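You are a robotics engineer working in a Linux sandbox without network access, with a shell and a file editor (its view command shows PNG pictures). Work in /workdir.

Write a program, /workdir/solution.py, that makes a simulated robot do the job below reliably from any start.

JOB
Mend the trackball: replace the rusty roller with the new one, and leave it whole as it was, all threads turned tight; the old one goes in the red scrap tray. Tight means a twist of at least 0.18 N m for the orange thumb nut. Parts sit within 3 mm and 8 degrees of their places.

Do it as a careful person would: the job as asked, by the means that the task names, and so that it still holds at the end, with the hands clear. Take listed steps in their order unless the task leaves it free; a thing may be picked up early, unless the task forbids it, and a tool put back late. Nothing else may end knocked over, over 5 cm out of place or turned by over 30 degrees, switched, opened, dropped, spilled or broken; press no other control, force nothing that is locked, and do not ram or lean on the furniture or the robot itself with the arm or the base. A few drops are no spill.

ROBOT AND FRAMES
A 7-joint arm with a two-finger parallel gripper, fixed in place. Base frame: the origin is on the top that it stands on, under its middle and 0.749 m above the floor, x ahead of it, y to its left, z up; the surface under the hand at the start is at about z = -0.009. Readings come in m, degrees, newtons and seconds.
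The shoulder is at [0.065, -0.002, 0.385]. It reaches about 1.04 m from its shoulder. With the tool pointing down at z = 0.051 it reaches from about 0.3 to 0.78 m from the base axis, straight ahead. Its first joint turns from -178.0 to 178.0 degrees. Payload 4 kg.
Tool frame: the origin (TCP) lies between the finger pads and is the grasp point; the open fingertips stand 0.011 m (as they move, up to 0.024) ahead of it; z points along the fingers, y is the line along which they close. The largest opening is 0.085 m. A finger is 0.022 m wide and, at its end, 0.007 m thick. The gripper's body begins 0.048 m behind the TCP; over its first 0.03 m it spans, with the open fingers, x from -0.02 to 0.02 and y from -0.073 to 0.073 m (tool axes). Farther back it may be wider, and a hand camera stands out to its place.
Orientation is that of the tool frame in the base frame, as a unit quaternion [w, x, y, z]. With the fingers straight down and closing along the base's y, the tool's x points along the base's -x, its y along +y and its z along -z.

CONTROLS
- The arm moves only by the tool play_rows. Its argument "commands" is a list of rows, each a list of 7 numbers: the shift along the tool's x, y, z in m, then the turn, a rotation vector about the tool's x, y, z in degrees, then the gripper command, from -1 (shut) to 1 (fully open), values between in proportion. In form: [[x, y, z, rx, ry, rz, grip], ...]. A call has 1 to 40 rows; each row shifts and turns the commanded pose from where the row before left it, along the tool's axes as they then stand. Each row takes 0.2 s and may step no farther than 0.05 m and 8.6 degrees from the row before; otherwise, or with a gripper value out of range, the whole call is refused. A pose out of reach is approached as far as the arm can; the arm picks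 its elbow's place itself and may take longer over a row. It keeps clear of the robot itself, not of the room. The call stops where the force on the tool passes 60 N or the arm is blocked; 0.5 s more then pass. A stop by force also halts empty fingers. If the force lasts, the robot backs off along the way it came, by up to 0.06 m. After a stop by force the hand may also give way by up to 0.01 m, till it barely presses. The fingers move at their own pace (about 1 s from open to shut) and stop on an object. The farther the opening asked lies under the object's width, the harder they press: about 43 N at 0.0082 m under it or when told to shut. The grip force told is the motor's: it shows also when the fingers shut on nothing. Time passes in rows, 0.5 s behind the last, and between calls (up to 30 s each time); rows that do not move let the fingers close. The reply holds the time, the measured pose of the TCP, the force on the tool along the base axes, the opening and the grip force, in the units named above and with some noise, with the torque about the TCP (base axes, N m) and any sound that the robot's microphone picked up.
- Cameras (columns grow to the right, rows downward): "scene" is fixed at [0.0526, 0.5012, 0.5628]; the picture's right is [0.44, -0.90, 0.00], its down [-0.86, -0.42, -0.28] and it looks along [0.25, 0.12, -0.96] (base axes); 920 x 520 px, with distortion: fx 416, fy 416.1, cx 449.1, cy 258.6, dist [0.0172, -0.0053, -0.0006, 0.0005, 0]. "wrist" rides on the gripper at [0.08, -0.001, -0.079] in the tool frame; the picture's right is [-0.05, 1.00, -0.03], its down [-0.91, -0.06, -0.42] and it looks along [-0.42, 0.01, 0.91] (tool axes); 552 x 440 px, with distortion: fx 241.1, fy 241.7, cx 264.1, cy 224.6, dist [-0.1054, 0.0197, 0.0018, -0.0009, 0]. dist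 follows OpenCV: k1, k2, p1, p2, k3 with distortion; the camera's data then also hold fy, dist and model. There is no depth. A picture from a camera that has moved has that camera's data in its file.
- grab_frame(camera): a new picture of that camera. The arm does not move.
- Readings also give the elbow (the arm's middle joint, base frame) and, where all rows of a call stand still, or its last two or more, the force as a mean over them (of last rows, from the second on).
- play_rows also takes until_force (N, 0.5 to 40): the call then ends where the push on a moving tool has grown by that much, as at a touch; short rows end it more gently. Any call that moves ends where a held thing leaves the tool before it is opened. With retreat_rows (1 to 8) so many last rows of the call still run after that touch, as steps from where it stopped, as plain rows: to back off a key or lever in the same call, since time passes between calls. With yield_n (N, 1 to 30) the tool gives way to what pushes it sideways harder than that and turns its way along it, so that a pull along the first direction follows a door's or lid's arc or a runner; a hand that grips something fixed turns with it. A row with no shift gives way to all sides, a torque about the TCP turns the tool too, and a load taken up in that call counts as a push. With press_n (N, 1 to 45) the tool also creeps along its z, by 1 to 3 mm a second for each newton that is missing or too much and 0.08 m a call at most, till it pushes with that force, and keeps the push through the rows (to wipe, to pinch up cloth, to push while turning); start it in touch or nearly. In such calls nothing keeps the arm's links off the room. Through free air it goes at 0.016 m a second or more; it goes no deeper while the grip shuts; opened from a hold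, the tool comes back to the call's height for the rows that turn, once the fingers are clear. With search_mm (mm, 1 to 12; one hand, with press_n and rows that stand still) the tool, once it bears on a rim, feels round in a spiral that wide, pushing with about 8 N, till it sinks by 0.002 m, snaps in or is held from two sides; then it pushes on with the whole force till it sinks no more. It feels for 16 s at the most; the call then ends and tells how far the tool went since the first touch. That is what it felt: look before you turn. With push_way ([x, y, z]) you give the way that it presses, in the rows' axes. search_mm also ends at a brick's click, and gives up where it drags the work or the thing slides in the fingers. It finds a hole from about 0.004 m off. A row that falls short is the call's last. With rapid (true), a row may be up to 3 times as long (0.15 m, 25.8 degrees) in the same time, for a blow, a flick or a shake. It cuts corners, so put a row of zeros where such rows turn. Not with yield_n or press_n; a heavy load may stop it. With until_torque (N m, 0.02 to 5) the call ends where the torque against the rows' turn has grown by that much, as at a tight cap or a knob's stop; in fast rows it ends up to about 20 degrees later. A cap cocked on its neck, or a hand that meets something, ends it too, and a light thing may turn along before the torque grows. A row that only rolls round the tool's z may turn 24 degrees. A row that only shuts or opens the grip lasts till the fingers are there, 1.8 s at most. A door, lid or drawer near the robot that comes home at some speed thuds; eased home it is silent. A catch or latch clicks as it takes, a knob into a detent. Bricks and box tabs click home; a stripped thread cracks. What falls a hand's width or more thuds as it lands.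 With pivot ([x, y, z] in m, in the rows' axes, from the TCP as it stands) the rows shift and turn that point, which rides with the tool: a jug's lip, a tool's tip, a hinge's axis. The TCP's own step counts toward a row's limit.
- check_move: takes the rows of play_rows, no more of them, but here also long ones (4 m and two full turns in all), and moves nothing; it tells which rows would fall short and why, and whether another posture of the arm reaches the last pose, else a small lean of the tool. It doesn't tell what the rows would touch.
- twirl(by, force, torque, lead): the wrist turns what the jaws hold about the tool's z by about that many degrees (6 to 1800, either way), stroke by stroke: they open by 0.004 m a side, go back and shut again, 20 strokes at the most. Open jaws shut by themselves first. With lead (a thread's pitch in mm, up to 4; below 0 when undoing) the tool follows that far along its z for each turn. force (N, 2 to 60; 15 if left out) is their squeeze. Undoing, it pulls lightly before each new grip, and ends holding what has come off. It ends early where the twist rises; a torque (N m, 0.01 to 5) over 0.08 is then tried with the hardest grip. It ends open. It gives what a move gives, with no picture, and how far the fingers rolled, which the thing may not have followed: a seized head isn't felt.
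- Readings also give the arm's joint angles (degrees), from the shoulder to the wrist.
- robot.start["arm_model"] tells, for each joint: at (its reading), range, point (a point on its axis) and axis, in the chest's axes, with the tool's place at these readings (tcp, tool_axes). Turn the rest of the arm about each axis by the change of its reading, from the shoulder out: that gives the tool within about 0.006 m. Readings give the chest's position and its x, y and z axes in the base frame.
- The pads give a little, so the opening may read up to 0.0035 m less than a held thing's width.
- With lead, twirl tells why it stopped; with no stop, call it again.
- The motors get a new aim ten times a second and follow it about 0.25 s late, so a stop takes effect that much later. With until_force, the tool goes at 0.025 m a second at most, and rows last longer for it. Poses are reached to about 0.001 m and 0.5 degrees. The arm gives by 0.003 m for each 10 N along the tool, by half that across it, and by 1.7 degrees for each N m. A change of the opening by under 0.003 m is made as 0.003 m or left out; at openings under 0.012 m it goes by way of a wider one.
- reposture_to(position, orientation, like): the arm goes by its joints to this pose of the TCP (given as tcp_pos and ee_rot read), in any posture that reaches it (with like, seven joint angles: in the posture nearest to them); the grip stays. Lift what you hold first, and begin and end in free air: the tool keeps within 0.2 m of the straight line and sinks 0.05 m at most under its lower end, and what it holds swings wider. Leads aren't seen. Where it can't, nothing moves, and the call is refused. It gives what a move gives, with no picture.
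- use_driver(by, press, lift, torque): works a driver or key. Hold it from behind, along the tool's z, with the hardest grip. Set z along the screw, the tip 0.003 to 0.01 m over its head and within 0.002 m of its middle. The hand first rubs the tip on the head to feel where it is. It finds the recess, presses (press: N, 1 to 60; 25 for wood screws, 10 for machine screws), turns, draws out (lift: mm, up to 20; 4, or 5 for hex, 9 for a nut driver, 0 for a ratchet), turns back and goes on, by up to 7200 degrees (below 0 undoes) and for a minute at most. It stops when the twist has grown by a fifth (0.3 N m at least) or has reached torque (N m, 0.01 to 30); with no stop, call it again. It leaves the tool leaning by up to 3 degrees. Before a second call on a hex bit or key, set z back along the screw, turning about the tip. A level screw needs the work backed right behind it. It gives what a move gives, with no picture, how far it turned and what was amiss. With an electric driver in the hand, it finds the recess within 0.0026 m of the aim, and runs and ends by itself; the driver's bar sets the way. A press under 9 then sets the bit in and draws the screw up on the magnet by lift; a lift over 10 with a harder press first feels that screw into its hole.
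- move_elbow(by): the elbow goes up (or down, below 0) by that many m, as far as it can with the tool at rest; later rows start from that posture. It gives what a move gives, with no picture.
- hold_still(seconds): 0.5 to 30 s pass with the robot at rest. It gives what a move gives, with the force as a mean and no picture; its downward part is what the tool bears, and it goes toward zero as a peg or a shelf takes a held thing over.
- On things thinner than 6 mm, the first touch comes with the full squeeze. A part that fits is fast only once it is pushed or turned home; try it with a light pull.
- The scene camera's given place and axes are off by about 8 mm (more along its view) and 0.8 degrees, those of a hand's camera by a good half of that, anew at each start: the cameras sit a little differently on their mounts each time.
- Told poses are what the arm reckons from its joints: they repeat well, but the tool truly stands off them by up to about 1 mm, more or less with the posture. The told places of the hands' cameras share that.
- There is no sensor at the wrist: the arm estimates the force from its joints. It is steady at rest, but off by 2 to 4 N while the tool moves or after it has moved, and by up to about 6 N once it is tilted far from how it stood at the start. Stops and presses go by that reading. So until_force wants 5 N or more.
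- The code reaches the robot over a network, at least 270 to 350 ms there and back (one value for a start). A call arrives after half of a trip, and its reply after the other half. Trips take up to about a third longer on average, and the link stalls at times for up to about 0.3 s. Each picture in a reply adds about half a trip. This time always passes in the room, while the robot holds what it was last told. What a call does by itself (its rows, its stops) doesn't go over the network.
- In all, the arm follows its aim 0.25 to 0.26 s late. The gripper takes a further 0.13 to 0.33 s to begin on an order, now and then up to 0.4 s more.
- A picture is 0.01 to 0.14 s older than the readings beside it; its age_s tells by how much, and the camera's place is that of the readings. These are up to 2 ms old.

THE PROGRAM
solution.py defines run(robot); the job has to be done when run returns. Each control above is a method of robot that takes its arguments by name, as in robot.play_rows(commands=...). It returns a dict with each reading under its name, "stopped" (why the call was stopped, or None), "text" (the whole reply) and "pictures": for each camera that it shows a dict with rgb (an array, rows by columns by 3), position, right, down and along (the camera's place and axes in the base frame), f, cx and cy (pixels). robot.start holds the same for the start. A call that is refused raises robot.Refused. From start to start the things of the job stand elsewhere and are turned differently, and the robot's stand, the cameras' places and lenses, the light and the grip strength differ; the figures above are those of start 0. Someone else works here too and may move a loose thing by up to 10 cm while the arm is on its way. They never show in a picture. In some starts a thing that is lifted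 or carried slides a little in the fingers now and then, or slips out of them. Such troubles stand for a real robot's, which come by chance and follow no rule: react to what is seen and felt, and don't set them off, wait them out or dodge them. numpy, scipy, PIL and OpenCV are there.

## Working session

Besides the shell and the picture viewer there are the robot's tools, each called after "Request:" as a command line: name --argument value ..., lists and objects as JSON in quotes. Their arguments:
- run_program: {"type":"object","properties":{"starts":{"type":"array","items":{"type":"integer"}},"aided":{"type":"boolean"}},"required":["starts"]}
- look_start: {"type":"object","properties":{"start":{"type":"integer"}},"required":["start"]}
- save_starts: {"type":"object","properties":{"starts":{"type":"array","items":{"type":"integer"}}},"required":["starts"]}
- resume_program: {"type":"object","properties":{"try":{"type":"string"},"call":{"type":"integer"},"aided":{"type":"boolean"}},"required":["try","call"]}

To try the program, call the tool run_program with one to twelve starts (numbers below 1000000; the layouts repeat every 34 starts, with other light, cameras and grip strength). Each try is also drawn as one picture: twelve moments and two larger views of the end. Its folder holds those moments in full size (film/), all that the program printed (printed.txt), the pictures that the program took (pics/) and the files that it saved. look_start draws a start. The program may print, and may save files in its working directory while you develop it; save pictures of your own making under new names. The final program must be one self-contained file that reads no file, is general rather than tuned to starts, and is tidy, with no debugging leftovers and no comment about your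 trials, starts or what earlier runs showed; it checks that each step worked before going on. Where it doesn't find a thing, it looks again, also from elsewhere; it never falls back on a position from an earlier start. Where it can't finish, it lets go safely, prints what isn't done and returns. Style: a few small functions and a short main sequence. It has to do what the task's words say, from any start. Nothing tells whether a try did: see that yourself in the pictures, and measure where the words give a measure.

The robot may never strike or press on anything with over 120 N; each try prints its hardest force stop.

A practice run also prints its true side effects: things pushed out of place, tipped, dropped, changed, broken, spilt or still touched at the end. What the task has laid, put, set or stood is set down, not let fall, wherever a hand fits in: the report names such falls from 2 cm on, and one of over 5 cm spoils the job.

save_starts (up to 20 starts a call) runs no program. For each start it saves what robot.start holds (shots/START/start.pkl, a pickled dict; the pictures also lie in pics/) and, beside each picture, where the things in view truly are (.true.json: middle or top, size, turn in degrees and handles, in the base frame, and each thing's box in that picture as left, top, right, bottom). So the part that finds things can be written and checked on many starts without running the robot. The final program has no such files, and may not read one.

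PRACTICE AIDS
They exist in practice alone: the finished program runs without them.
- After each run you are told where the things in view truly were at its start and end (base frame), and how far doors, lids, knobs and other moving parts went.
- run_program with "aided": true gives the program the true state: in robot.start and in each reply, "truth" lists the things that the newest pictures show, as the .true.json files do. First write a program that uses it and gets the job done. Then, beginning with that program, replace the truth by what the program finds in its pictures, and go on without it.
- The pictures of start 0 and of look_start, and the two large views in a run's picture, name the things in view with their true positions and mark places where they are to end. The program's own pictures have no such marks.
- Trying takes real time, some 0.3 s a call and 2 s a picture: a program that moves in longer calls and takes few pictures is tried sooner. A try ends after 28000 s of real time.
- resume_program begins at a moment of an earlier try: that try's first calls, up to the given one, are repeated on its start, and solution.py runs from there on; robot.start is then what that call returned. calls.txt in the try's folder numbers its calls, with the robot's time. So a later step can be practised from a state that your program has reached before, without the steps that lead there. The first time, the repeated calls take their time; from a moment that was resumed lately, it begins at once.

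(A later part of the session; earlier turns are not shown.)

```bash
cd /workdir && cat src/3_vision.py
```

```text
# ---------------------------------------------------------------- seeing

def ramp(value, zero, one):
    return np.clip((value - zero) / (one - zero), 0, 1)


COLOURS = {
    "yellow": lambda r, g, b: ramp(b / g, .8, .25) * ramp(g / r, .48, .6) * ramp(g / r, 1.25, 1.05),
    "orange": lambda r, g, b: ramp(g / r, .8, .5) * ramp(g / r, .22, .34) * ramp(b / g, 1.05, .8),
    "red": lambda r, g, b: ramp(g / r, .65, .28),
    "rust": lambda r, g, b: ramp(g / r, .9, .5) * ramp(g / r, .25, .38),
    "blue": lambda r, g, b: ramp(b / r, 1.05, 1.8) * ramp(b / g, 1, 1.25),
    "green": lambda r, g, b: ramp(g / r, 1.1, 1.9) * ramp(g / b, 1.15, 1.5),
    "grey": lambda r, g, b: ramp(np.log(abs(np.maximum(r, g) - b) + 10), 4.7, 3.1),
    "bright": lambda r, g, b: ramp(np.log(r), 2.7, 5.5),
    "pale": lambda r, g, b: ramp(np.log(b), 3.6, 5.6),
    "dark": lambda r, g, b: ramp(np.maximum(r, g), 150, 40),
}


def tone(rgb, colour):
    """How much each pixel has the named colour, from 0 to 1."""
    if colour.startswith("not "):
        return 1 - tone(rgb, colour[4:])
    return COLOURS[colour](*np.moveaxis(np.maximum(rgb, 0) + 8, -1, 0))


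def paint(canvas, points, value):
    hull = cv2.convexHull(np.round(points * 16).astype(np.int32))
    cv2.fillConvexPoly(canvas, hull, value, shift=4)


def camera_pose(picture):
    pose = frame(np.multiply(picture["position"], 1000))
    pose[:3, :3] = np.c_[picture["right"], picture["down"], picture["along"]]
    return pose


class View:
    """A picture with its camera. error is the camera's true pose in its told frame."""

    def __init__(self, picture, error=np.eye(4)):
        self.rgb = cv2.GaussianBlur(np.asarray(picture["rgb"], np.float32), (0, 0), 0.7)
        self.told = camera_pose(picture)
        self.pose = self.told @ error
        self.focal = np.array([picture["f"], picture.get("fy", picture["f"])])
        self.centre = np.array([picture["cx"], picture["cy"]])
        self.distortion = picture.get("dist", np.zeros(5))
        self.clear = np.zeros(self.rgb.shape[:2], np.float32)
        self.clear[3:-3, 3:-3] = 1

    def hide(self, solids):
        """Disregard the pixels that these solids cover."""
        for corners in solids:
            paint(self.clear, self.project(corners), 0)
        return self

    def keep(self, points):
        """Disregard the pixels outside these points."""
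        inside = np.zeros_like(self.clear)
        paint(inside, self.project(points), 1)
        self.clear *= inside
        return self

    def slopes(self, points):
        local = apply(inv(self.pose), points)
        return np.clip(local[..., :2] / np.maximum(local[..., 2:], 1), -3, 3)

    def project(self, points):
        x, y = np.moveaxis(self.slopes(points), -1, 0)
        k1, k2, p1, p2, k3 = self.distortion
        r = np.minimum(x * x + y * y, 4)
        bent = [x * k + 2 * p1 * x * y + p2 * (r + 2 * x * x),
                y * k + 2 * p2 * x * y + p1 * (r + 2 * y * y)]
        return np.stack(bent, -1) * self.focal + self.centre

    def sample(self, pixels):
        """The colours at a grid of pixel positions, and which of them are in clear view."""
        pixels = pixels.astype(np.float32)
        return (cv2.remap(self.rgb, pixels, None, cv2.INTER_CUBIC, borderMode=cv2.BORDER_REPLICATE),
                cv2.remap(self.clear, pixels, None, cv2.INTER_LINEAR) > 0.99)

    def shows(self, points):
        return self.sample(self.project(points)[None])[1][0]

    def outline(self, corners):
        """Points along a solid's outline, with their pixels and outward normals."""
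        hull = cv2.convexHull(np.float32(self.slopes(corners) * 1000), returnPoints=False)[:, 0]
        first, second = hull, np.roll(hull, -1)
        pixels = self.project(corners)
        ends = np.r_[0, np.cumsum(norm(pixels[second] - pixels[first], axis=1))]
        count = int(np.clip(ends[-1] / 2.5, 12, 160))
        spots = (np.arange(count) + 0.5) / count * ends[-1]
        side = np.searchsorted(ends, spots) - 1
        share = (spots - ends[side]) / np.diff(ends)[side]
        weights = np.zeros((count, len(corners)))
        weights[np.arange(count), first[side]] = 1 - share
        weights[np.arange(count), second[side]] = share
        points = weights @ corners
        pixels = self.project(points)
        along = self.project(points + 0.01 * (corners[second] - corners[first])[side]) - pixels
        return points, pixels, along[:, ::-1] * [1, -1] / (norm(along, axis=1)[:, None] + 1e-12)

    def covers(self, corners, pixels):
        """Which of the pixels lie within the picture of a solid."""
        hull = cv2.convexHull(np.float32(self.project(corners)))
        return np.array([cv2.pointPolygonTest(hull, tuple(pixel), True) > 0.2 for pixel in pixels])

    def edges(self, shape, pose, reach):
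        """Look up to reach pixels across a shape's outline for where its colours end.

        Gives rows of (point of the shape, pixel found, normal, share of its solid's outline),
        and how many outlines are in view.
        """
        steps = np.arange(-reach - 2, reach + 2.1, 0.5)
        solids, found, in_view = posed(shape, pose), [], 0
        for colour, corners in solids:
            sight = self.pose[:3, 3] - corners[0]
            if np.ptp(corners @ pose[:3, 2]) < 0.01 and sight @ pose[:3, 2] < 0.4 * norm(sight):
                continue    # a mark on a face that is turned away
            points, pixels, normals = self.outline(corners)
            rgb, clear = self.sample(pixels[:, None] + steps[:, None] * normals[:, None])
            for other_colour, other in solids:
                higher = other[:, 2].mean() > corners[:, 2].mean() + 1
                if other is not corners and (higher or other_colour == colour):
                    clear[self.covers(other, pixels)] = False
            tones = tone(rgb, colour)
            drop = tones[:, :-8] - tones[:, 8:]
            slope = norm(rgb[:, 5:-3] - rgb[:, 3:-5], axis=2)
            peak = (slope >= np.roll(slope, 1, 1)) & (slope > np.roll(slope, -1, 1))
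            peak &= (drop > 0.15) & clear[:, :-8] & clear[:, 8:]
            merit = peak * drop * np.sqrt(slope) * np.exp(-0.5 * (steps[4:-4] / reach) ** 2)
            row, best = np.arange(len(pixels)), merit[:, 1:-1].argmax(1) + 1
            before, top, after = (slope[row, best + k] for k in (-1, 0, 1))
            offset = steps[best + 4] + (after - before) / np.maximum(2 * top - before - after, 1e-6) / 4
            shares = np.ones(len(row)) / len(row)
            rows = np.c_[apply(inv(pose), points), pixels + offset[:, None] * normals, normals, shares]
            found.append(rows[merit[row, best] > 0])
            in_view += clear[:, len(steps) // 2].mean()
        return np.vstack(found), in_view

    def misses(self, edges, pose):
        """By how many pixels the shape at pose misses the edges found."""
        return ((self.project(apply(pose, edges[:, :3])) - edges[:, 3:5]) * edges[:, 5:7]).sum(1)

    def support(self, shape, pose):
        """The share of a shape's outline that the picture bears out."""
        edges, in_view = self.edges(shape, pose, 2)
        return edges[abs(self.misses(edges, pose)) < 1.3, 7].sum() / max(in_view, 0.3 * len(shape))


LEVEL = (8, 8, 0, 0, 0, 8)


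def residuals(views, edges, pose, reach):
    """The misses in all views, with the far ones played down."""
    misses = np.concatenate([view.misses(found, pose) for view, found in zip(views, edges)])
    return reach / 2 * np.arctan(misses * 2 / reach)


def fit(views, shape, guess, spread=LEVEL, reaches=(10, 6, 3, 2), axes=None):
    """Move a shape onto its edges. spread: how far it may shift along and turn about the axes."""
    axes = frame(guess[:3, 3]) if axes is None else axes

    def pose_at(x):
        return axes @ frame(*np.reshape(x * spread, (2, 3))) @ inv(axes) @ guess

    x = np.zeros(6)
    for reach in reaches:
        edges = [view.edges(shape, pose_at(x), reach)[0] for view in views]
        x = least_squares(lambda x: np.r_[residuals(views, edges, pose_at(x), reach), x], x).x
    return pose_at(x)


def calibrate(views, shape, guess, scale, error):
    """Fit a level shape's pose and scale together with the error of the hand's camera."""
    spread = np.array([20, 20, 8, 0.1, 6, 6, 12, 0.6, 0.6, 0.6])

    def unpack(x):
        x = x * spread
        camera = error @ frame(x[4:7], x[7:])
        for view in views:
            view.pose = view.told @ camera
        return guess @ frame((x[0], x[1], 0), (0, 0, x[2])), scale + x[3], camera

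    def sized(x):
        pose, size, _ = unpack(x)
        return pose @ np.diag([size, size, size, 1])

    x = np.zeros(10)
    for reach in (16, 12, 8, 4, 2, 2):
        pose = sized(x)
        edges = [view.edges(shape, pose, reach)[0] for view in views]
        x = least_squares(lambda x: np.r_[residuals(views, edges, sized(x), reach), x], x).x
    return unpack(x)


def search(view, shape, poses, radius):
    """Slide a shape over the level from each of the poses; gives (contrast, pose), best first."""
    corners = corners_of(shape)
    middle = (corners.min(0) + corners.max(0)) / 2
    size = norm(corners - middle, axis=1).max()
    cell = max(size / 24, radius / 200)
    centre = np.mean([apply(pose, middle) for pose in poses], axis=0)
    grid = level_grid(centre, radius + 2 * size, cell)
    rgb, clear = view.sample(view.project(grid))
    colours = sorted({colour for colour, _ in shape if not colour.startswith("not ")})
    tones = [tone(rgb, colour) * clear for colour in colours]
    eye, half = view.pose[:3, 3], int(2 * size / cell)

    def slide(pose):
        here = apply(pose, middle)
        labels = np.zeros((2 * half + 1,) * 2, np.uint8)
        for colour, points in sorted(posed(shape, pose), key=lambda solid: solid[1][:, 2].mean()):
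            cast = eye + (points - eye) * (centre[2] - eye[2]) / (points[:, 2:] - eye[2])
            label = colours.index(colour) + 1 if colour in colours else 99
            paint(labels, (cast - here)[:, :2] / cell + half, label)
        around = cv2.dilate(labels, np.ones((9, 9), np.uint8)) > 0
        contrasts = []
        for label, seen in enumerate(tones, 1):
            inside, outside = labels == label, around & (labels != label)
            if inside.any():
                kernel = inside / inside.sum() - outside / max(outside.sum(), 1)
                contrasts.append(cv2.matchTemplate(seen, np.float32(kernel), cv2.TM_CCORR).clip(0))
        if not contrasts:
            return 0, pose
        contrast = np.prod(contrasts, axis=0) ** (1 / len(contrasts))
        row, column = np.unravel_index(contrast.argmax(), contrast.shape)
        shift = (grid[row + half, column + half] - here) * [1, 1, 0]
        return contrast.max(), shifted(pose, shift)

    return sorted((slide(slide(pose)[1]) for pose in poses), key=lambda found: -found[0])


def locate(view, shape, poses, radius, tries=5):
    """The pose near one of poses that the picture bears out best, and how well."""
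    def best_fit(starts):
        fits = [fit([view], shape, start, reaches=reaches)
                for start in starts for reaches in ((10, 6, 3, 2), (4, 3, 2))]
        return max(fits, key=lambda pose: view.support(shape, pose))

    guesses = []
    for contrast, pose in search(view, shape, poses, radius):
        if contrast > 0.2 and all(apart(pose, g) > 15 or norm(turn_of(inv(g) @ pose)) > 40 for g in guesses):
            guesses.append(pose)
    best = best_fit(poses[:1] + guesses[:tries])
    end_for_end = best_fit([turned(best, 180 * UP, best[:3, 3])])
    if view.support(shape, end_for_end) > view.support(shape, best) + 0.1:
        best = end_for_end
    stands_out = any(apart(best, guess) < 20 for guess in guesses)
    return best, view.support(shape, best) * (1 if stands_out else 0.65)


def all_yaws(pose, period=360):
    yaws = sorted(range(-period // 2, period // 2, 15), key=abs) or [0]
    return [turned(pose, (0, 0, yaw), pose[:3, 3]) for yaw in yaws]


class Chart:
    """A top view of the table round the trackball that tells where there is room."""
    CELL = 4

    def __init__(self, views, footprint):
        self.centre = footprint.mean(0)
        self.grid = level_grid(self.centre, 520, self.CELL)
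        self.distance = norm(self.grid - self.centre, axis=2)
        bare, trays, paper = np.zeros((3, *self.distance.shape), bool)
        for view in views:
            rgb, clear = view.sample(view.project(self.grid))
            shades = np.log(np.maximum(rgb, 0) + 8)
            wood = np.median(shades[clear & (abs(self.distance - 140) < 20)], axis=0)
            r, g, b = np.moveaxis(shades - wood, -1, 0)
            bare |= clear & (norm([(r - g) / 0.1, (g - b) / 0.22, g / 0.6], axis=0) < 1)
            trays |= clear & (tone(rgb, "red") + tone(rgb, "green") > 0.6)
            paper |= clear & (b - r > 0.15) & (g > -0.1)
        self.bare = self.solid(bare, 5)
        self.leaflet = self.grid[self.largest(self.solid(paper & ~self.bare, 11))]
        row = np.r_[footprint, self.grid[self.solid(trays, 9)]]
        # The floor may look like the table, so only what lies between the things is surely table.
        self.off_table = self.inset(~self.cover(np.r_[row, self.leaflet]))
        self.off_row = self.inset(~self.cover(row)).clip(0)
        self.reach = norm((self.grid - SHOULDER)[..., :2], axis=2)
        self.workplace = self.grid[(self.off_table < 110) & (self.off_row < 170)
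                                   & (self.inset(~self.cover(self.leaflet)) > 15)
                                   & (self.reach > 150) & (self.reach < 860)]

    @staticmethod
    def solid(mask, size):
        return cv2.medianBlur(np.uint8(mask), size) > 0

    def largest(self, mask):
        labels = cv2.connectedComponents(np.uint8(self.inset(~mask) < 30))[1]
        return mask & (labels == np.bincount(labels[mask], minlength=1).argmax())

    def inset(self, mask):
        """How far each cell lies inside a mask; below 0 outside it."""
        inside, outside = (cv2.distanceTransform(np.uint8(m), cv2.DIST_L2, 5) for m in (mask, ~mask))
        return np.clip(inside - outside, -999, 999) * self.CELL

    def cover(self, points):
        mask = np.zeros(self.distance.shape, np.uint8)
        if len(points):
            paint(mask, (points - self.grid[0, 0])[:, :2] / self.CELL, 1)
        return mask > 0

    def allows(self, pose):
        return norm(self.workplace[:, :2] - pose[:2, 3], axis=1).min() < 2 * self.CELL

    def spot_for(self, shape, taken):
        """A pose for a shape on bare table, in easy reach and clear of the footprints taken."""
        free = self.bare & ~np.any([self.cover(points) for points in taken], axis=0)
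        room = self.inset(free)
        toll = 0.3 * np.maximum(abs(self.reach - 500) - 140, 0)
        toll += 0.01 * self.distance + 0.1 * self.off_row
        toll += np.maximum(self.off_table + 20 + corners_of(shape)[:, 0].max() / 3, 0)
        spots = []
        for pose in all_yaws(frame(self.centre), 180):
            outline = self.cover(apply(pose, corners_of(shape)))[100:-100, 100:-100]
            gap = cv2.erode(room, np.uint8(outline))
            merit = np.minimum(gap, 45) + 6 * np.minimum(gap - 15, 0) - toll
            best = np.unravel_index(merit.argmax(), merit.shape)
            spots.append((merit[best], shifted(pose, self.grid[best] - self.centre)))
        DBG('spot_for', round(max(spot[0] for spot in spots)))
        return max(spots, key=lambda spot: spot[0])[1]
```

```bash
cd /workdir && cat src/4_hand.py src/5_bench.py
```

```text
# ---------------------------------------------------------------- the hand

SHOULDER = np.array([60.0, 0.0, 385.0])
WRIST = (0, 0, -309.5)
REACH = (260, 718)
WIDE = 85
SURVEY_HEIGHT = 330


def upright(position, yaw):
    """A tool pose with the fingers straight down."""
    return frame(position, (0, 0, yaw)) @ frame(turn=(180, 0, 0))


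def azimuth(pose):
    return bearing(pose[:3, 3] - SHOULDER)


def roll_of(tool):
    """The wrist's turn from its middle, where the hand's camera is on the side away from the arm."""
    return wrap(bearing(tool[:3, 0]) - azimuth(tool))


def in_reach(tool):
    wrist = apply(tool, WRIST) - SHOULDER
    return norm(wrist[:2]) > REACH[0] and norm(wrist) < REACH[1]


def lean_of(tool):
    return norm(turn_between(tool[:3, 2], -UP))


def over(pose, roll=0, offset=(0, 0, 0)):
    """An upright tool pose at a place, with the wrist turned by roll."""
    return upright(pose[:3, 3], azimuth(pose) + roll) @ frame(offset)


def leaning(tool):
    """A pose leant toward or away from the arm by as little as brings it into reach."""
    axis = spin(azimuth(tool))[:3, 1]
    for angle in sorted(range(-45, 46), key=abs):
        pose = turned(tool, angle * axis, tool[:3, 3])
        if in_reach(pose):
            return pose
    raise Trouble("a place is out of reach")


def fingertip(width):
    """How far the fingertips stand ahead of the TCP."""
    return np.sqrt(57.15 ** 2 - (width / 2 - 5.4) ** 2) - 33


def fingers(width):
    """Solids that enclose the fingers, in the tool frame."""
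    tip, face = fingertip(width), width / 2
    pad = np.r_[box((-12, 12), (face, face + 9), [tip]), box((-12, 12), (face, face + 16), [tip - 38])]
    links = np.r_[box((-19, 19), (face + 5, face + 33), [tip - 39]), box((-20, 20), (4, 72), [-55])]
    return [solid * [1, side, 1] for solid in (pad, links) for side in (-1, 1)]


def hand_points(width):
    """Points all through the fingers, the gripper, the wrist and the camera, in the tool frame."""
    solids = fingers(width) + [box((-38, 38), (-50, 50), (-150, -75)),
                               box((-60, 60), (-60, 60), (-380, -150)),
                               box((55, 110), (-28, 28), (-150, -62))]
    u = np.linspace((1, 0), (0, 1), 7)
    return np.vstack([np.kron(np.kron(u, u), u) @ corners for corners in solids])


def line(start, end, step=40):
    shift, turn = end[:3, 3] - start[:3, 3], turn_of(end @ inv(start))
    count = int(max(norm(shift) / step, norm(turn) / 8)) + 1
    return [shifted(turned(start, turn * share, start[:3, 3]), shift * share)
            for share in np.arange(1, count + 1) / count]


class Hand:
    """The robot's controls, in terms of tool poses."""

    def __init__(self, robot):
        self.robot = robot
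        self.opening = WIDE
        self.camera_error = np.eye(4)
        self.cruise = 155
        self.heard = ""
        self.read(robot.start)

    def read(self, reply):
        self.reply = reply
        self.pose = frame(np.multiply(reply["tcp_pos"], 1000))
        self.pose[:3, :3] = Rotation.from_quat(np.roll(reply["ee_rot"], -1)).as_matrix()
        self.width = reply["gripper_width"] * 1000
        self.force = np.array(reply.get("mean force", reply["wrist_force"]))
        self.twist = reply["wrist_torque"][2]
        self.heard += "".join(text for text in reply["text"].splitlines() if "heard" in text)
        last_joint = reply["joint angles"][6]
        self.roll = last_joint + wrap(roll_of(self.pose) - last_joint)

    def rows(self, poses):
        steps = [inv(a) @ b for a, b in zip([self.pose] + poses, poses)]
        grip = 2 * self.opening / WIDE - 1
        return np.round([[*step[:3, 3] / 1000, *turn_of(step), grip] for step in steps], 6).tolist()

    def play(self, rows, **options):
        """Gives the reason if the robot stopped early."""
        for first in range(0, len(rows), 40):
            try:
                self.read(self.robot.play_rows(commands=rows[first:first + 40], **options))
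            except self.robot.Refused as refusal:
                raise Trouble(f"a move was refused ({refusal})") from refusal
            if self.reply["stopped"]:
                break
        return self.reply["stopped"]

    def follow(self, poses, **options):
        return self.play(self.rows(poses), **options)

    def go(self, poses, **options):
        """Go through poses in free air and come to rest."""
        stop = self.follow(poses + poses[-1:], **options)
        if stop:
            raise Trouble(f"a move ended early ({stop})")

    def settle(self, goal, within):
        """Go warily to a pose close to the work, and correct what the arm misses it by."""
        self.go(line(self.pose, goal), until_force=15)
        for _ in range(3):
            if apart(self.pose, goal) > within:
                self.go([goal])

    def above(self, tool, height=None):
        return raised(tool, (height or self.cruise) - tool[2, 3])

    def rise(self):
        if self.pose[2, 3] < self.cruise - 3:
            self.go(line(self.pose, self.above(self.pose)))

    def travel(self, tool, height=None):
        """Go to a pose high over tool, rolling the way round that the wrist allows."""
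        goal = leaning(self.above(tool, height))
        top = max(goal[2, 3], self.pose[2, 3])
        start, end = leaning(self.above(self.pose, top)), leaning(self.above(goal, top))
        roll = self.roll - roll_of(goal)
        count = abs(roll) / 8 + len(line(start, end @ spin(-roll)))
        level = line(start, end @ spin(-roll), (apart(start, end) + 1e-9) / count)
        level = [pose @ spin(roll * (i + 1) / len(level)) for i, pose in enumerate(level)]
        self.go(line(self.pose, start) + level + line(end, goal))

    def feel(self, goal, force=7, step=2):
        """Move slowly toward goal. True if the tool met something on the way."""
        if self.follow(line(self.pose, goal, step), until_force=force):
            return True
        short = self.pose[2, 3] - goal[2, 3]
        if abs(short) > 2:
            self.spring(short)
        return abs(short) > 2

    def stand(self, rows=3, **options):
        return self.follow([self.pose] * rows, **options)

    def set_fingers(self, opening):
        if opening != self.opening:
            self.opening = opening
            self.stand(1)

    def spring(self, by):
        """Shift the arm's aim up or down. While the fingers hold something fixed, the arm flexes."""
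        self.follow([raised(self.pose, by)])

    def tug(self, by, **options):
        """Pull up. True if what the fingers hold came along freely."""
        goal = raised(self.pose, by)
        self.follow([goal] * 3, **options)
        return goal[2, 3] - self.pose[2, 3] < 1.8

    def rolling(self, roll, step=23):
        """The poses on the way to a turn of the wrist."""
        count = int(abs(self.roll - roll) / step) + 1
        return [self.pose @ spin((self.roll - roll) * (i + 1) / count) for i in range(count)]

    def regrip(self, roll, opening):
        """Let go, turn the wrist and grip again."""
        self.opening = opening
        rows = self.rows([self.pose] + self.rolling(roll))
        self.opening = 0
        if self.play(rows + self.rows([self.pose])):
            raise Trouble("the wrist could not turn")

    def look(self):
        picture = self.robot.grab_frame(camera="wrist")["pictures"]["wrist"]
        return View(picture, self.camera_error).hide(apply(self.pose, s) for s in fingers(self.width))

    def overview(self):
        return View(self.robot.grab_frame(camera="scene")["pictures"]["scene"])


# ---------------------------------------------------------------- finding, taking and putting

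STILL = [frame()]
EITHER_WAY = [spin(0), spin(180)]
ANY_YAW = [spin(yaw) for yaw in range(0, 360, 15)]
ANY_SIDE_UP = [frame(turn=(angle, 0, 0)) for angle in range(-30, 31, 10)]


@dataclass(eq=False)
class Thing:
    name: str
    shape: list
    period: int                 # the turn after which it looks the same
    rests: list = None          # the ways it can lie
    width: float = 0            # between the fingers
    grips: list = None          # poses of the fingertips, in its own frame
    top: tuple = None           # where to feel how high it stands
    loosen: callable = None     # what frees it from its seat
    glimpse: list = ()          # all that shows of it on the trackball's dark base
    pose: np.ndarray = None     # where it was last seen or put
    seat: np.ndarray = None     # its place, in the frame of the trackball's base
    spot: np.ndarray = None     # where it waits on the table
    seated: bool = False
    astray: bool = False        # it has fallen, or wasn't where it was expected

    @property
    def opening(self):
        return self.width + 13

    @property
    def kind(self):
        return self.name.split()[-1]

    @property
    def looks(self):
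        """The shapes to look for, each with how much it is doubted."""
        return [(shape, doubt) for shape, doubt in ((self.shape, 0), (self.glimpse, 0.25)) if shape]

    @property
    def toppled(self):
        return self.pose[2, 2] < 0.8

    def hull(self, pose, margin=1.0):
        corners = corners_of(self.shape)
        return apply(pose, (corners - corners.mean(0)) * margin + corners.mean(0))

    def tools(self, pose):
        return [at_fingertips(pose @ grip, self.width) for grip in self.grips]

    def guesses(self, pose):
        return all_yaws(pose, self.period if abs(pose[2, 2]) > 0.9 else 360)


def grips_at(point, depth, turns):
    """Grips that close along y on a point of a part, for each of its like turns."""
    return [turn @ upright(point, yaw) @ frame(turn=(0, pitch, 0)) @ frame((0, 0, depth))
            for turn in turns for yaw in (0, 180) for pitch in range(-24, 25, 4)]


def at_fingertips(grip, width):
    return grip @ frame((0, 0, -fingertip(width)))


class Bench:
    """What is known of the things on the table, and the ways to find and move them."""

    def __init__(self, hand):
        self.hand = hand
        self.table, self.scale = -5.0, 1.0
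        self.base = Thing("trackball", CLOSED, 180)
        self.scrap_tray = Thing("scrap tray", SCRAP_TRAY, 90)
        self.spares_tray = Thing("spares tray", SPARES_TRAY, 180)
        self.leaflet = []
        self.parts = []
        self.held = self.grasp = self.chart = None

    def sized(self, pose):
        return shifted(pose, pose[:3, 3] * (self.scale - 1))

    def below(self, pose, height=0):
        return frame((*pose[:2, 3], self.table + height))

    def add_part(self, model, seat=None):
        part = replace(model, shape=scaled(model.shape, self.scale), width=model.width * self.scale,
                       glimpse=scaled(model.glimpse, self.scale),
                       rests=[self.sized(rest) for rest in model.rests],
                       grips=[self.sized(grip) for grip in model.grips])
        if seat is not None:
            part.seat, part.seated = self.sized(seat), True
            part.pose = self.base.pose @ part.seat
        self.parts.append(part)
        return part

    def note(self, thing, pose):
        for part in self.parts:
            if part.seated and thing is self.base:
                part.pose = pose @ part.seat
                if apart(pose, thing.pose) > 20:
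                    part.spot = None
        thing.pose, thing.astray = pose, False

    # Finding

    def all(self, kind):
        return [part for part in self.parts if part.kind == kind]

    def twins(self, thing):
        return [part for part in self.all(thing.kind) if part is not thing]

    def look_for(self, thing):
        """A picture in which what the hand holds, and what could be taken for thing, is hidden."""
        hidden = [twin.hull(twin.pose, 1.2) for twin in self.twins(thing)]
        if self.held:
            hidden.append(self.held.hull(self.hand.pose @ self.grasp))
        return self.hand.look().hide(hidden)

    def wide_views(self, thing, near):
        """Pictures from high up, first over near and then from either side of it."""
        reach = np.clip(apart(near, frame(SHOULDER)), 400, 560)
        for turn, roll in ((0, 90), (0, -90), (0, 0), (25, 90), (-25, -90)):
            place = frame(SHOULDER, (0, 0, azimuth(near) + turn)) @ frame((reach, 0, 0))
            self.hand.travel(over(place, roll, (-40, 0, 0)), SURVEY_HEIGHT)
            yield self.look_for(thing)

    def seek(self, thing, shape, views):
        """Find a large thing and its size roughly, anywhere in reach."""
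        anywhere = thing.guesses(self.below(frame(SHOULDER)))
        for view in chain(views, self.wide_views(thing, self.hand.pose)):
            contrast, guess = search(view, shape, anywhere, 900)[0]
            if contrast > 0.3 and view.shows(apply(guess, corners_of(shape))).mean() > 0.7:
                shapes = [scaled(shape, size) for size in np.arange(0.88, 1.11, 0.025)]
                fits = [(sized, fit([view], sized, guess)) for sized in shapes]
                thing.shape, thing.pose = max(fits, key=lambda found: view.support(*found))
                DBG('seek', thing, view, thing.pose, round(float(contrast), 2), round(view.support(thing.shape, thing.pose), 2), round(corners_of(thing.shape)[:, 0].max() * 2))
                return
        raise Trouble(f"the {thing.name} is nowhere to be seen")

    def accept(self, thing, pose, support):
        """Note a thing's measured pose if the pictures bear it out."""
        sure = support > (0.5 if thing in self.parts else 0.4)
        if sure and all(apart(pose, twin.pose) > 12 for twin in self.twins(thing)):
            self.note(thing, pose)
            return True
        return False

    def spot(self, thing, view, radius=130):
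        """Measure a thing in a picture, at or near its last place. True if it is there."""
        pose, support = locate(view, thing.shape, thing.guesses(thing.pose), radius)
        DBG('spot', thing, view, pose, round(float(support), 2))
        return self.accept(thing, pose, support)

    def candidates(self, part, shape, view, place, radius):
        """(pose, support) for each face and height that a part may lie on."""
        for rest, height in product(part.rests, (0, 14, 28, 46, 62)):
            guess = self.below(place, height) @ spin(bearing(part.pose[:, 0])) @ rest
            yield locate(view, shape, part.guesses(guess), radius, 2)

    def inspect(self, part, place):
        """See from two sides whether a part lies near a place, and how."""
        views = []
        for roll in (75, -75):
            self.hand.travel(over(place, roll, (-15, 0, 0)))
            views.append(self.look_for(part))
        for shape, doubt in part.looks:
            candidates = chain(*[self.candidates(part, shape, view, place, 70) for view in views])
            found = []
            for (guess, _), tilt in product(candidates, (0, 20)):
                pose = fit(views, shape, guess, (4, 4, 8, tilt, tilt, 8))
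                support = np.mean([view.support(shape, pose) for view in views]) - doubt
                found.append((support - 0.1 * (tilt > 0) - 0.1 * (pose[2, 2] > 0.8), support, pose))
            _, support, pose = max(found, key=lambda candidate: candidate[0])
            DBG('inspect', part, views[1], pose, round(support, 2), 'up', pose[2, :3].round(2))
            if self.accept(part, pose, support):
                return True
        return False

    def hunt(self, part):
        """Find a part that has gone astray: pick likely places from high up and inspect them."""
        ruled_out = [corners for _, corners in self.leaflet]
        for view in self.wide_views(part, part.pose):
            for radius in (150, 400):
                view.keep(self.chart.workplace).hide(ruled_out)
                found = [(self.chart.allows(pose) * support - doubt, pose)
                         for shape, doubt in part.looks
                         for pose, support in self.candidates(part, shape, view, part.pose, radius)]
                support, pose = max(found, key=lambda candidate: candidate[0])
                DBG('hunt', part, view, pose, round(float(support), 2))
                if support > 0.35:
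                    if self.inspect(part, pose):
                        return
                    ruled_out.append(part.hull(pose))
        raise Trouble(f"the {part.name} is nowhere to be seen")

    def find(self, thing, vantage):
        """Measure a thing from over the tool pose that vantage() gives for where it is."""
        views = self.wide_views(thing, thing.pose)
        for _ in range(6):
            if thing.astray and thing in self.parts:
                return self.hunt(thing)
            if thing.astray and not any(self.spot(thing, view, 300) for view in views):
                break
            before = thing.pose
            self.hand.travel(vantage())
            view = self.look_for(thing)
            thing.astray = not self.spot(thing, view)
            if not thing.astray and apart(thing.pose, before) < 15:
                return view
        raise Trouble(f"the {thing.name} is nowhere to be seen")

    # Planning

    def plan_spots(self, parts, views):
        """Choose places on the table for these parts to wait at."""
        footprint = apply(self.base.pose, corners_of(BASE) * self.scale * [1, 1, 0])
        chart = self.chart = Chart(views, footprint)
        if len(chart.leaflet):
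            self.leaflet = [("grey", np.r_[chart.leaflet, chart.leaflet + 120 * UP])]
        for part in parts:
            taken = [other.hull(other.spot) for other in self.parts if other.spot is not None]
            part.spot = chart.spot_for(part.shape, taken + [footprint])

    def skyline(self, centre, without):
        """Maps of how high things stand round centre, with wider and wider margins."""
        solids = STAND + self.leaflet + posed(scaled(BASE + POSTS, self.scale), self.base.pose)
        for tray in self.scrap_tray, self.spares_tray:
            solids += posed(rim_of(tray.shape), tray.pose)
        for part in self.parts:
            if part.pose is not without.pose:
                solids += posed(part.shape, part.pose)
        heights = np.full((801, 801), self.table - 3, np.float32)
        for _, corners in sorted(solids, key=lambda solid: solid[1][:, 2].max()):
            paint(heights, (corners - centre)[:, :2] + 400, corners[:, 2].max())
        return [cv2.dilate(heights, cv2.getStructuringElement(cv2.MORPH_ELLIPSE, (size, size)))
                for size in (1, 7, 15)]

    def bothers(self, part, tools):
        """How far tool poses at a part are from being upright, roomy and easy on the wrist."""
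        centre = tools[0][:3, 3]
        maps, points = self.skyline(centre, part), hand_points(part.opening)

        def bother(tool):
            if not in_reach(tool) or lean_of(tool) > 70:
                return np.inf
            where = apply(tool, points)
            column, row = np.clip((where - centre)[:, :2] + 400.5, 0, 800).astype(int).T
            hits = [(heights[row, column] > where[:, 2]).sum() for heights in maps]
            return np.dot(np.power(hits, 0.2), (60, 20, 4)) + lean_of(tool) + (roll_of(tool) / 90) ** 2

        return np.array([bother(tool) for tool in tools])

    def handiest(self, part, tools):
        bothers = self.bothers(part, tools)
        if np.isinf(bothers.min()):
            raise Trouble(f"the {part.name} is out of reach")
        DBG('handiest', part.name, round(bothers.min()), 'lean', round(lean_of(tools[bothers.argmin()])), 'roll', round(roll_of(tools[bothers.argmin()])))
        return tools[bothers.argmin()]

    def grip_for(self, part):
        return self.handiest(part, part.tools(part.pose))

    def tool_for(self, goals):
        """The handiest tool pose that puts the held part at one of the goals."""
        return self.handiest(self.held, [goal @ inv(self.grasp) for goal in goals])

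    # Handling

    def reach_for(self, part):
        """Bring the open hand over a part, wherever it now is."""
        self.hand.rise()
        self.hand.set_fingers(max(part.opening, 60))
        self.find(self.base if part.seated else part,
                  lambda: over(part.pose) if part.toppled else self.grip_for(part))
        if part.astray:     # it may lie beside its seat
            self.inspect(part, part.pose)

    def take(self, part, tool):
        """Close the fingers on a part."""
        hand = self.hand
        hand.opening = part.opening
        hand.travel(tool)
        top = apply(inv(tool), part.hull(part.pose))[:, 2].min()
        part.astray = True
        hand.settle(tool @ frame((0, 0, top - fingertip(part.width) - 6)), 0.7)
        hand.feel(tool, 12, 5)
        if hand.pose[2, 3] - tool[2, 3] > 5:
            raise Trouble(f"something is in the way at the {part.name}")
        hand.set_fingers(0)
        for nudge in (2, -4):
            if 2 < hand.width - part.width < 7:     # the fingers have caught its holder
                hand.set_fingers(part.opening)
                hand.follow([hand.pose @ frame((nudge, 0, 0))])
                hand.set_fingers(0)
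        if abs(hand.width - part.width) > 2.5:
            hand.set_fingers(part.opening)
            raise Trouble(f"the fingers missed the {part.name}")
        self.held, part.astray = part, False
        self.grasp = frame((inv(hand.pose) @ tool)[:3, 3] * [1, 0, 1]) @ inv(tool) @ part.pose

    def check_grasp(self):
        """See whether the part is still in the fingers, and whether it has slid there."""
        hand, part = self.hand, self.held
        if hand.width < part.width - 4:
            raise Trouble(f"the {part.name} slipped in the fingers")
        view, shape = hand.look(), posed(part.shape, self.grasp)
        play = (2, 0.5, 2, 2, 3, 1) if np.ptp(corners_of(part.shape)) > 100 else (0, 0, 1, 0, 0, 0)
        poses = [fit([view], shape, raised(hand.pose, by), play, (5, 2), hand.pose)
                 for by in range(-9, 7, 3)]
        pose = max(poses, key=lambda pose: view.support(shape, pose))
        DBG('grasp', part, view, pose @ self.grasp, (inv(hand.pose) @ pose)[:3, 3].round(1), turn_of(inv(hand.pose) @ pose).round(1), round(view.support(shape, hand.pose), 2), round(view.support(shape, pose), 2), hand.pose @ self.grasp)
        if view.support(shape, pose) > view.support(shape, hand.pose) + 0.25:
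            self.grasp = inv(hand.pose) @ pose @ self.grasp

    def lower(self, tool, depth, force=7, within=0.7):
        """Feel down the last depth to a tool pose. Gives by how much the tool stopped short."""
        self.hand.settle(raised(tool, depth), within)
        if not self.hand.feel(raised(tool, -12), force):
            raise Trouble(f"the {self.held.name} met nothing to rest on")
        DBG('lower', self.held.name, (self.hand.pose - tool)[:3, 3].round(1))
        return self.hand.pose[2, 3] - tool[2, 3]

    def release(self):
        hand, part, self.held = self.hand, self.held, None
        part.pose = hand.pose @ self.grasp
        hand.set_fingers(max(hand.width + 13, part.opening))
        hand.go(line(hand.pose, hand.pose @ frame((0, 0, -25)), 15))

    def set_down(self, goals):
        part, goal = self.held, self.tool_for(goals) @ self.grasp
        self.hand.travel(goal @ inv(self.grasp))
        self.check_grasp()
        if self.lower(goal @ inv(self.grasp), 32, within=2) > 9:
            part.spot = None
            raise Trouble(f"something lies where the {part.name} was to be set down")
        self.release()
        part.pose = goal

    def spot_of(self, part):
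        """Where a part can wait. The ball waits in the cover's hole, where it can't roll away."""
        if part.kind == "ball":
            cover, = self.all("cover")
            self.find(cover, lambda: over(cover.pose, 0, (-70, 0, 0)))
            return cover.pose
        if part.spot is None:
            self.plan_spots([part], islice(self.wide_views(part, self.base.pose), 2))
        return part.spot

    def park(self):
        part = self.held
        spot = self.spot_of(part)
        turns = EITHER_WAY if part.kind == "cover" else ANY_YAW
        self.set_down([spot @ turn @ part.rests[0] for turn in turns])
```

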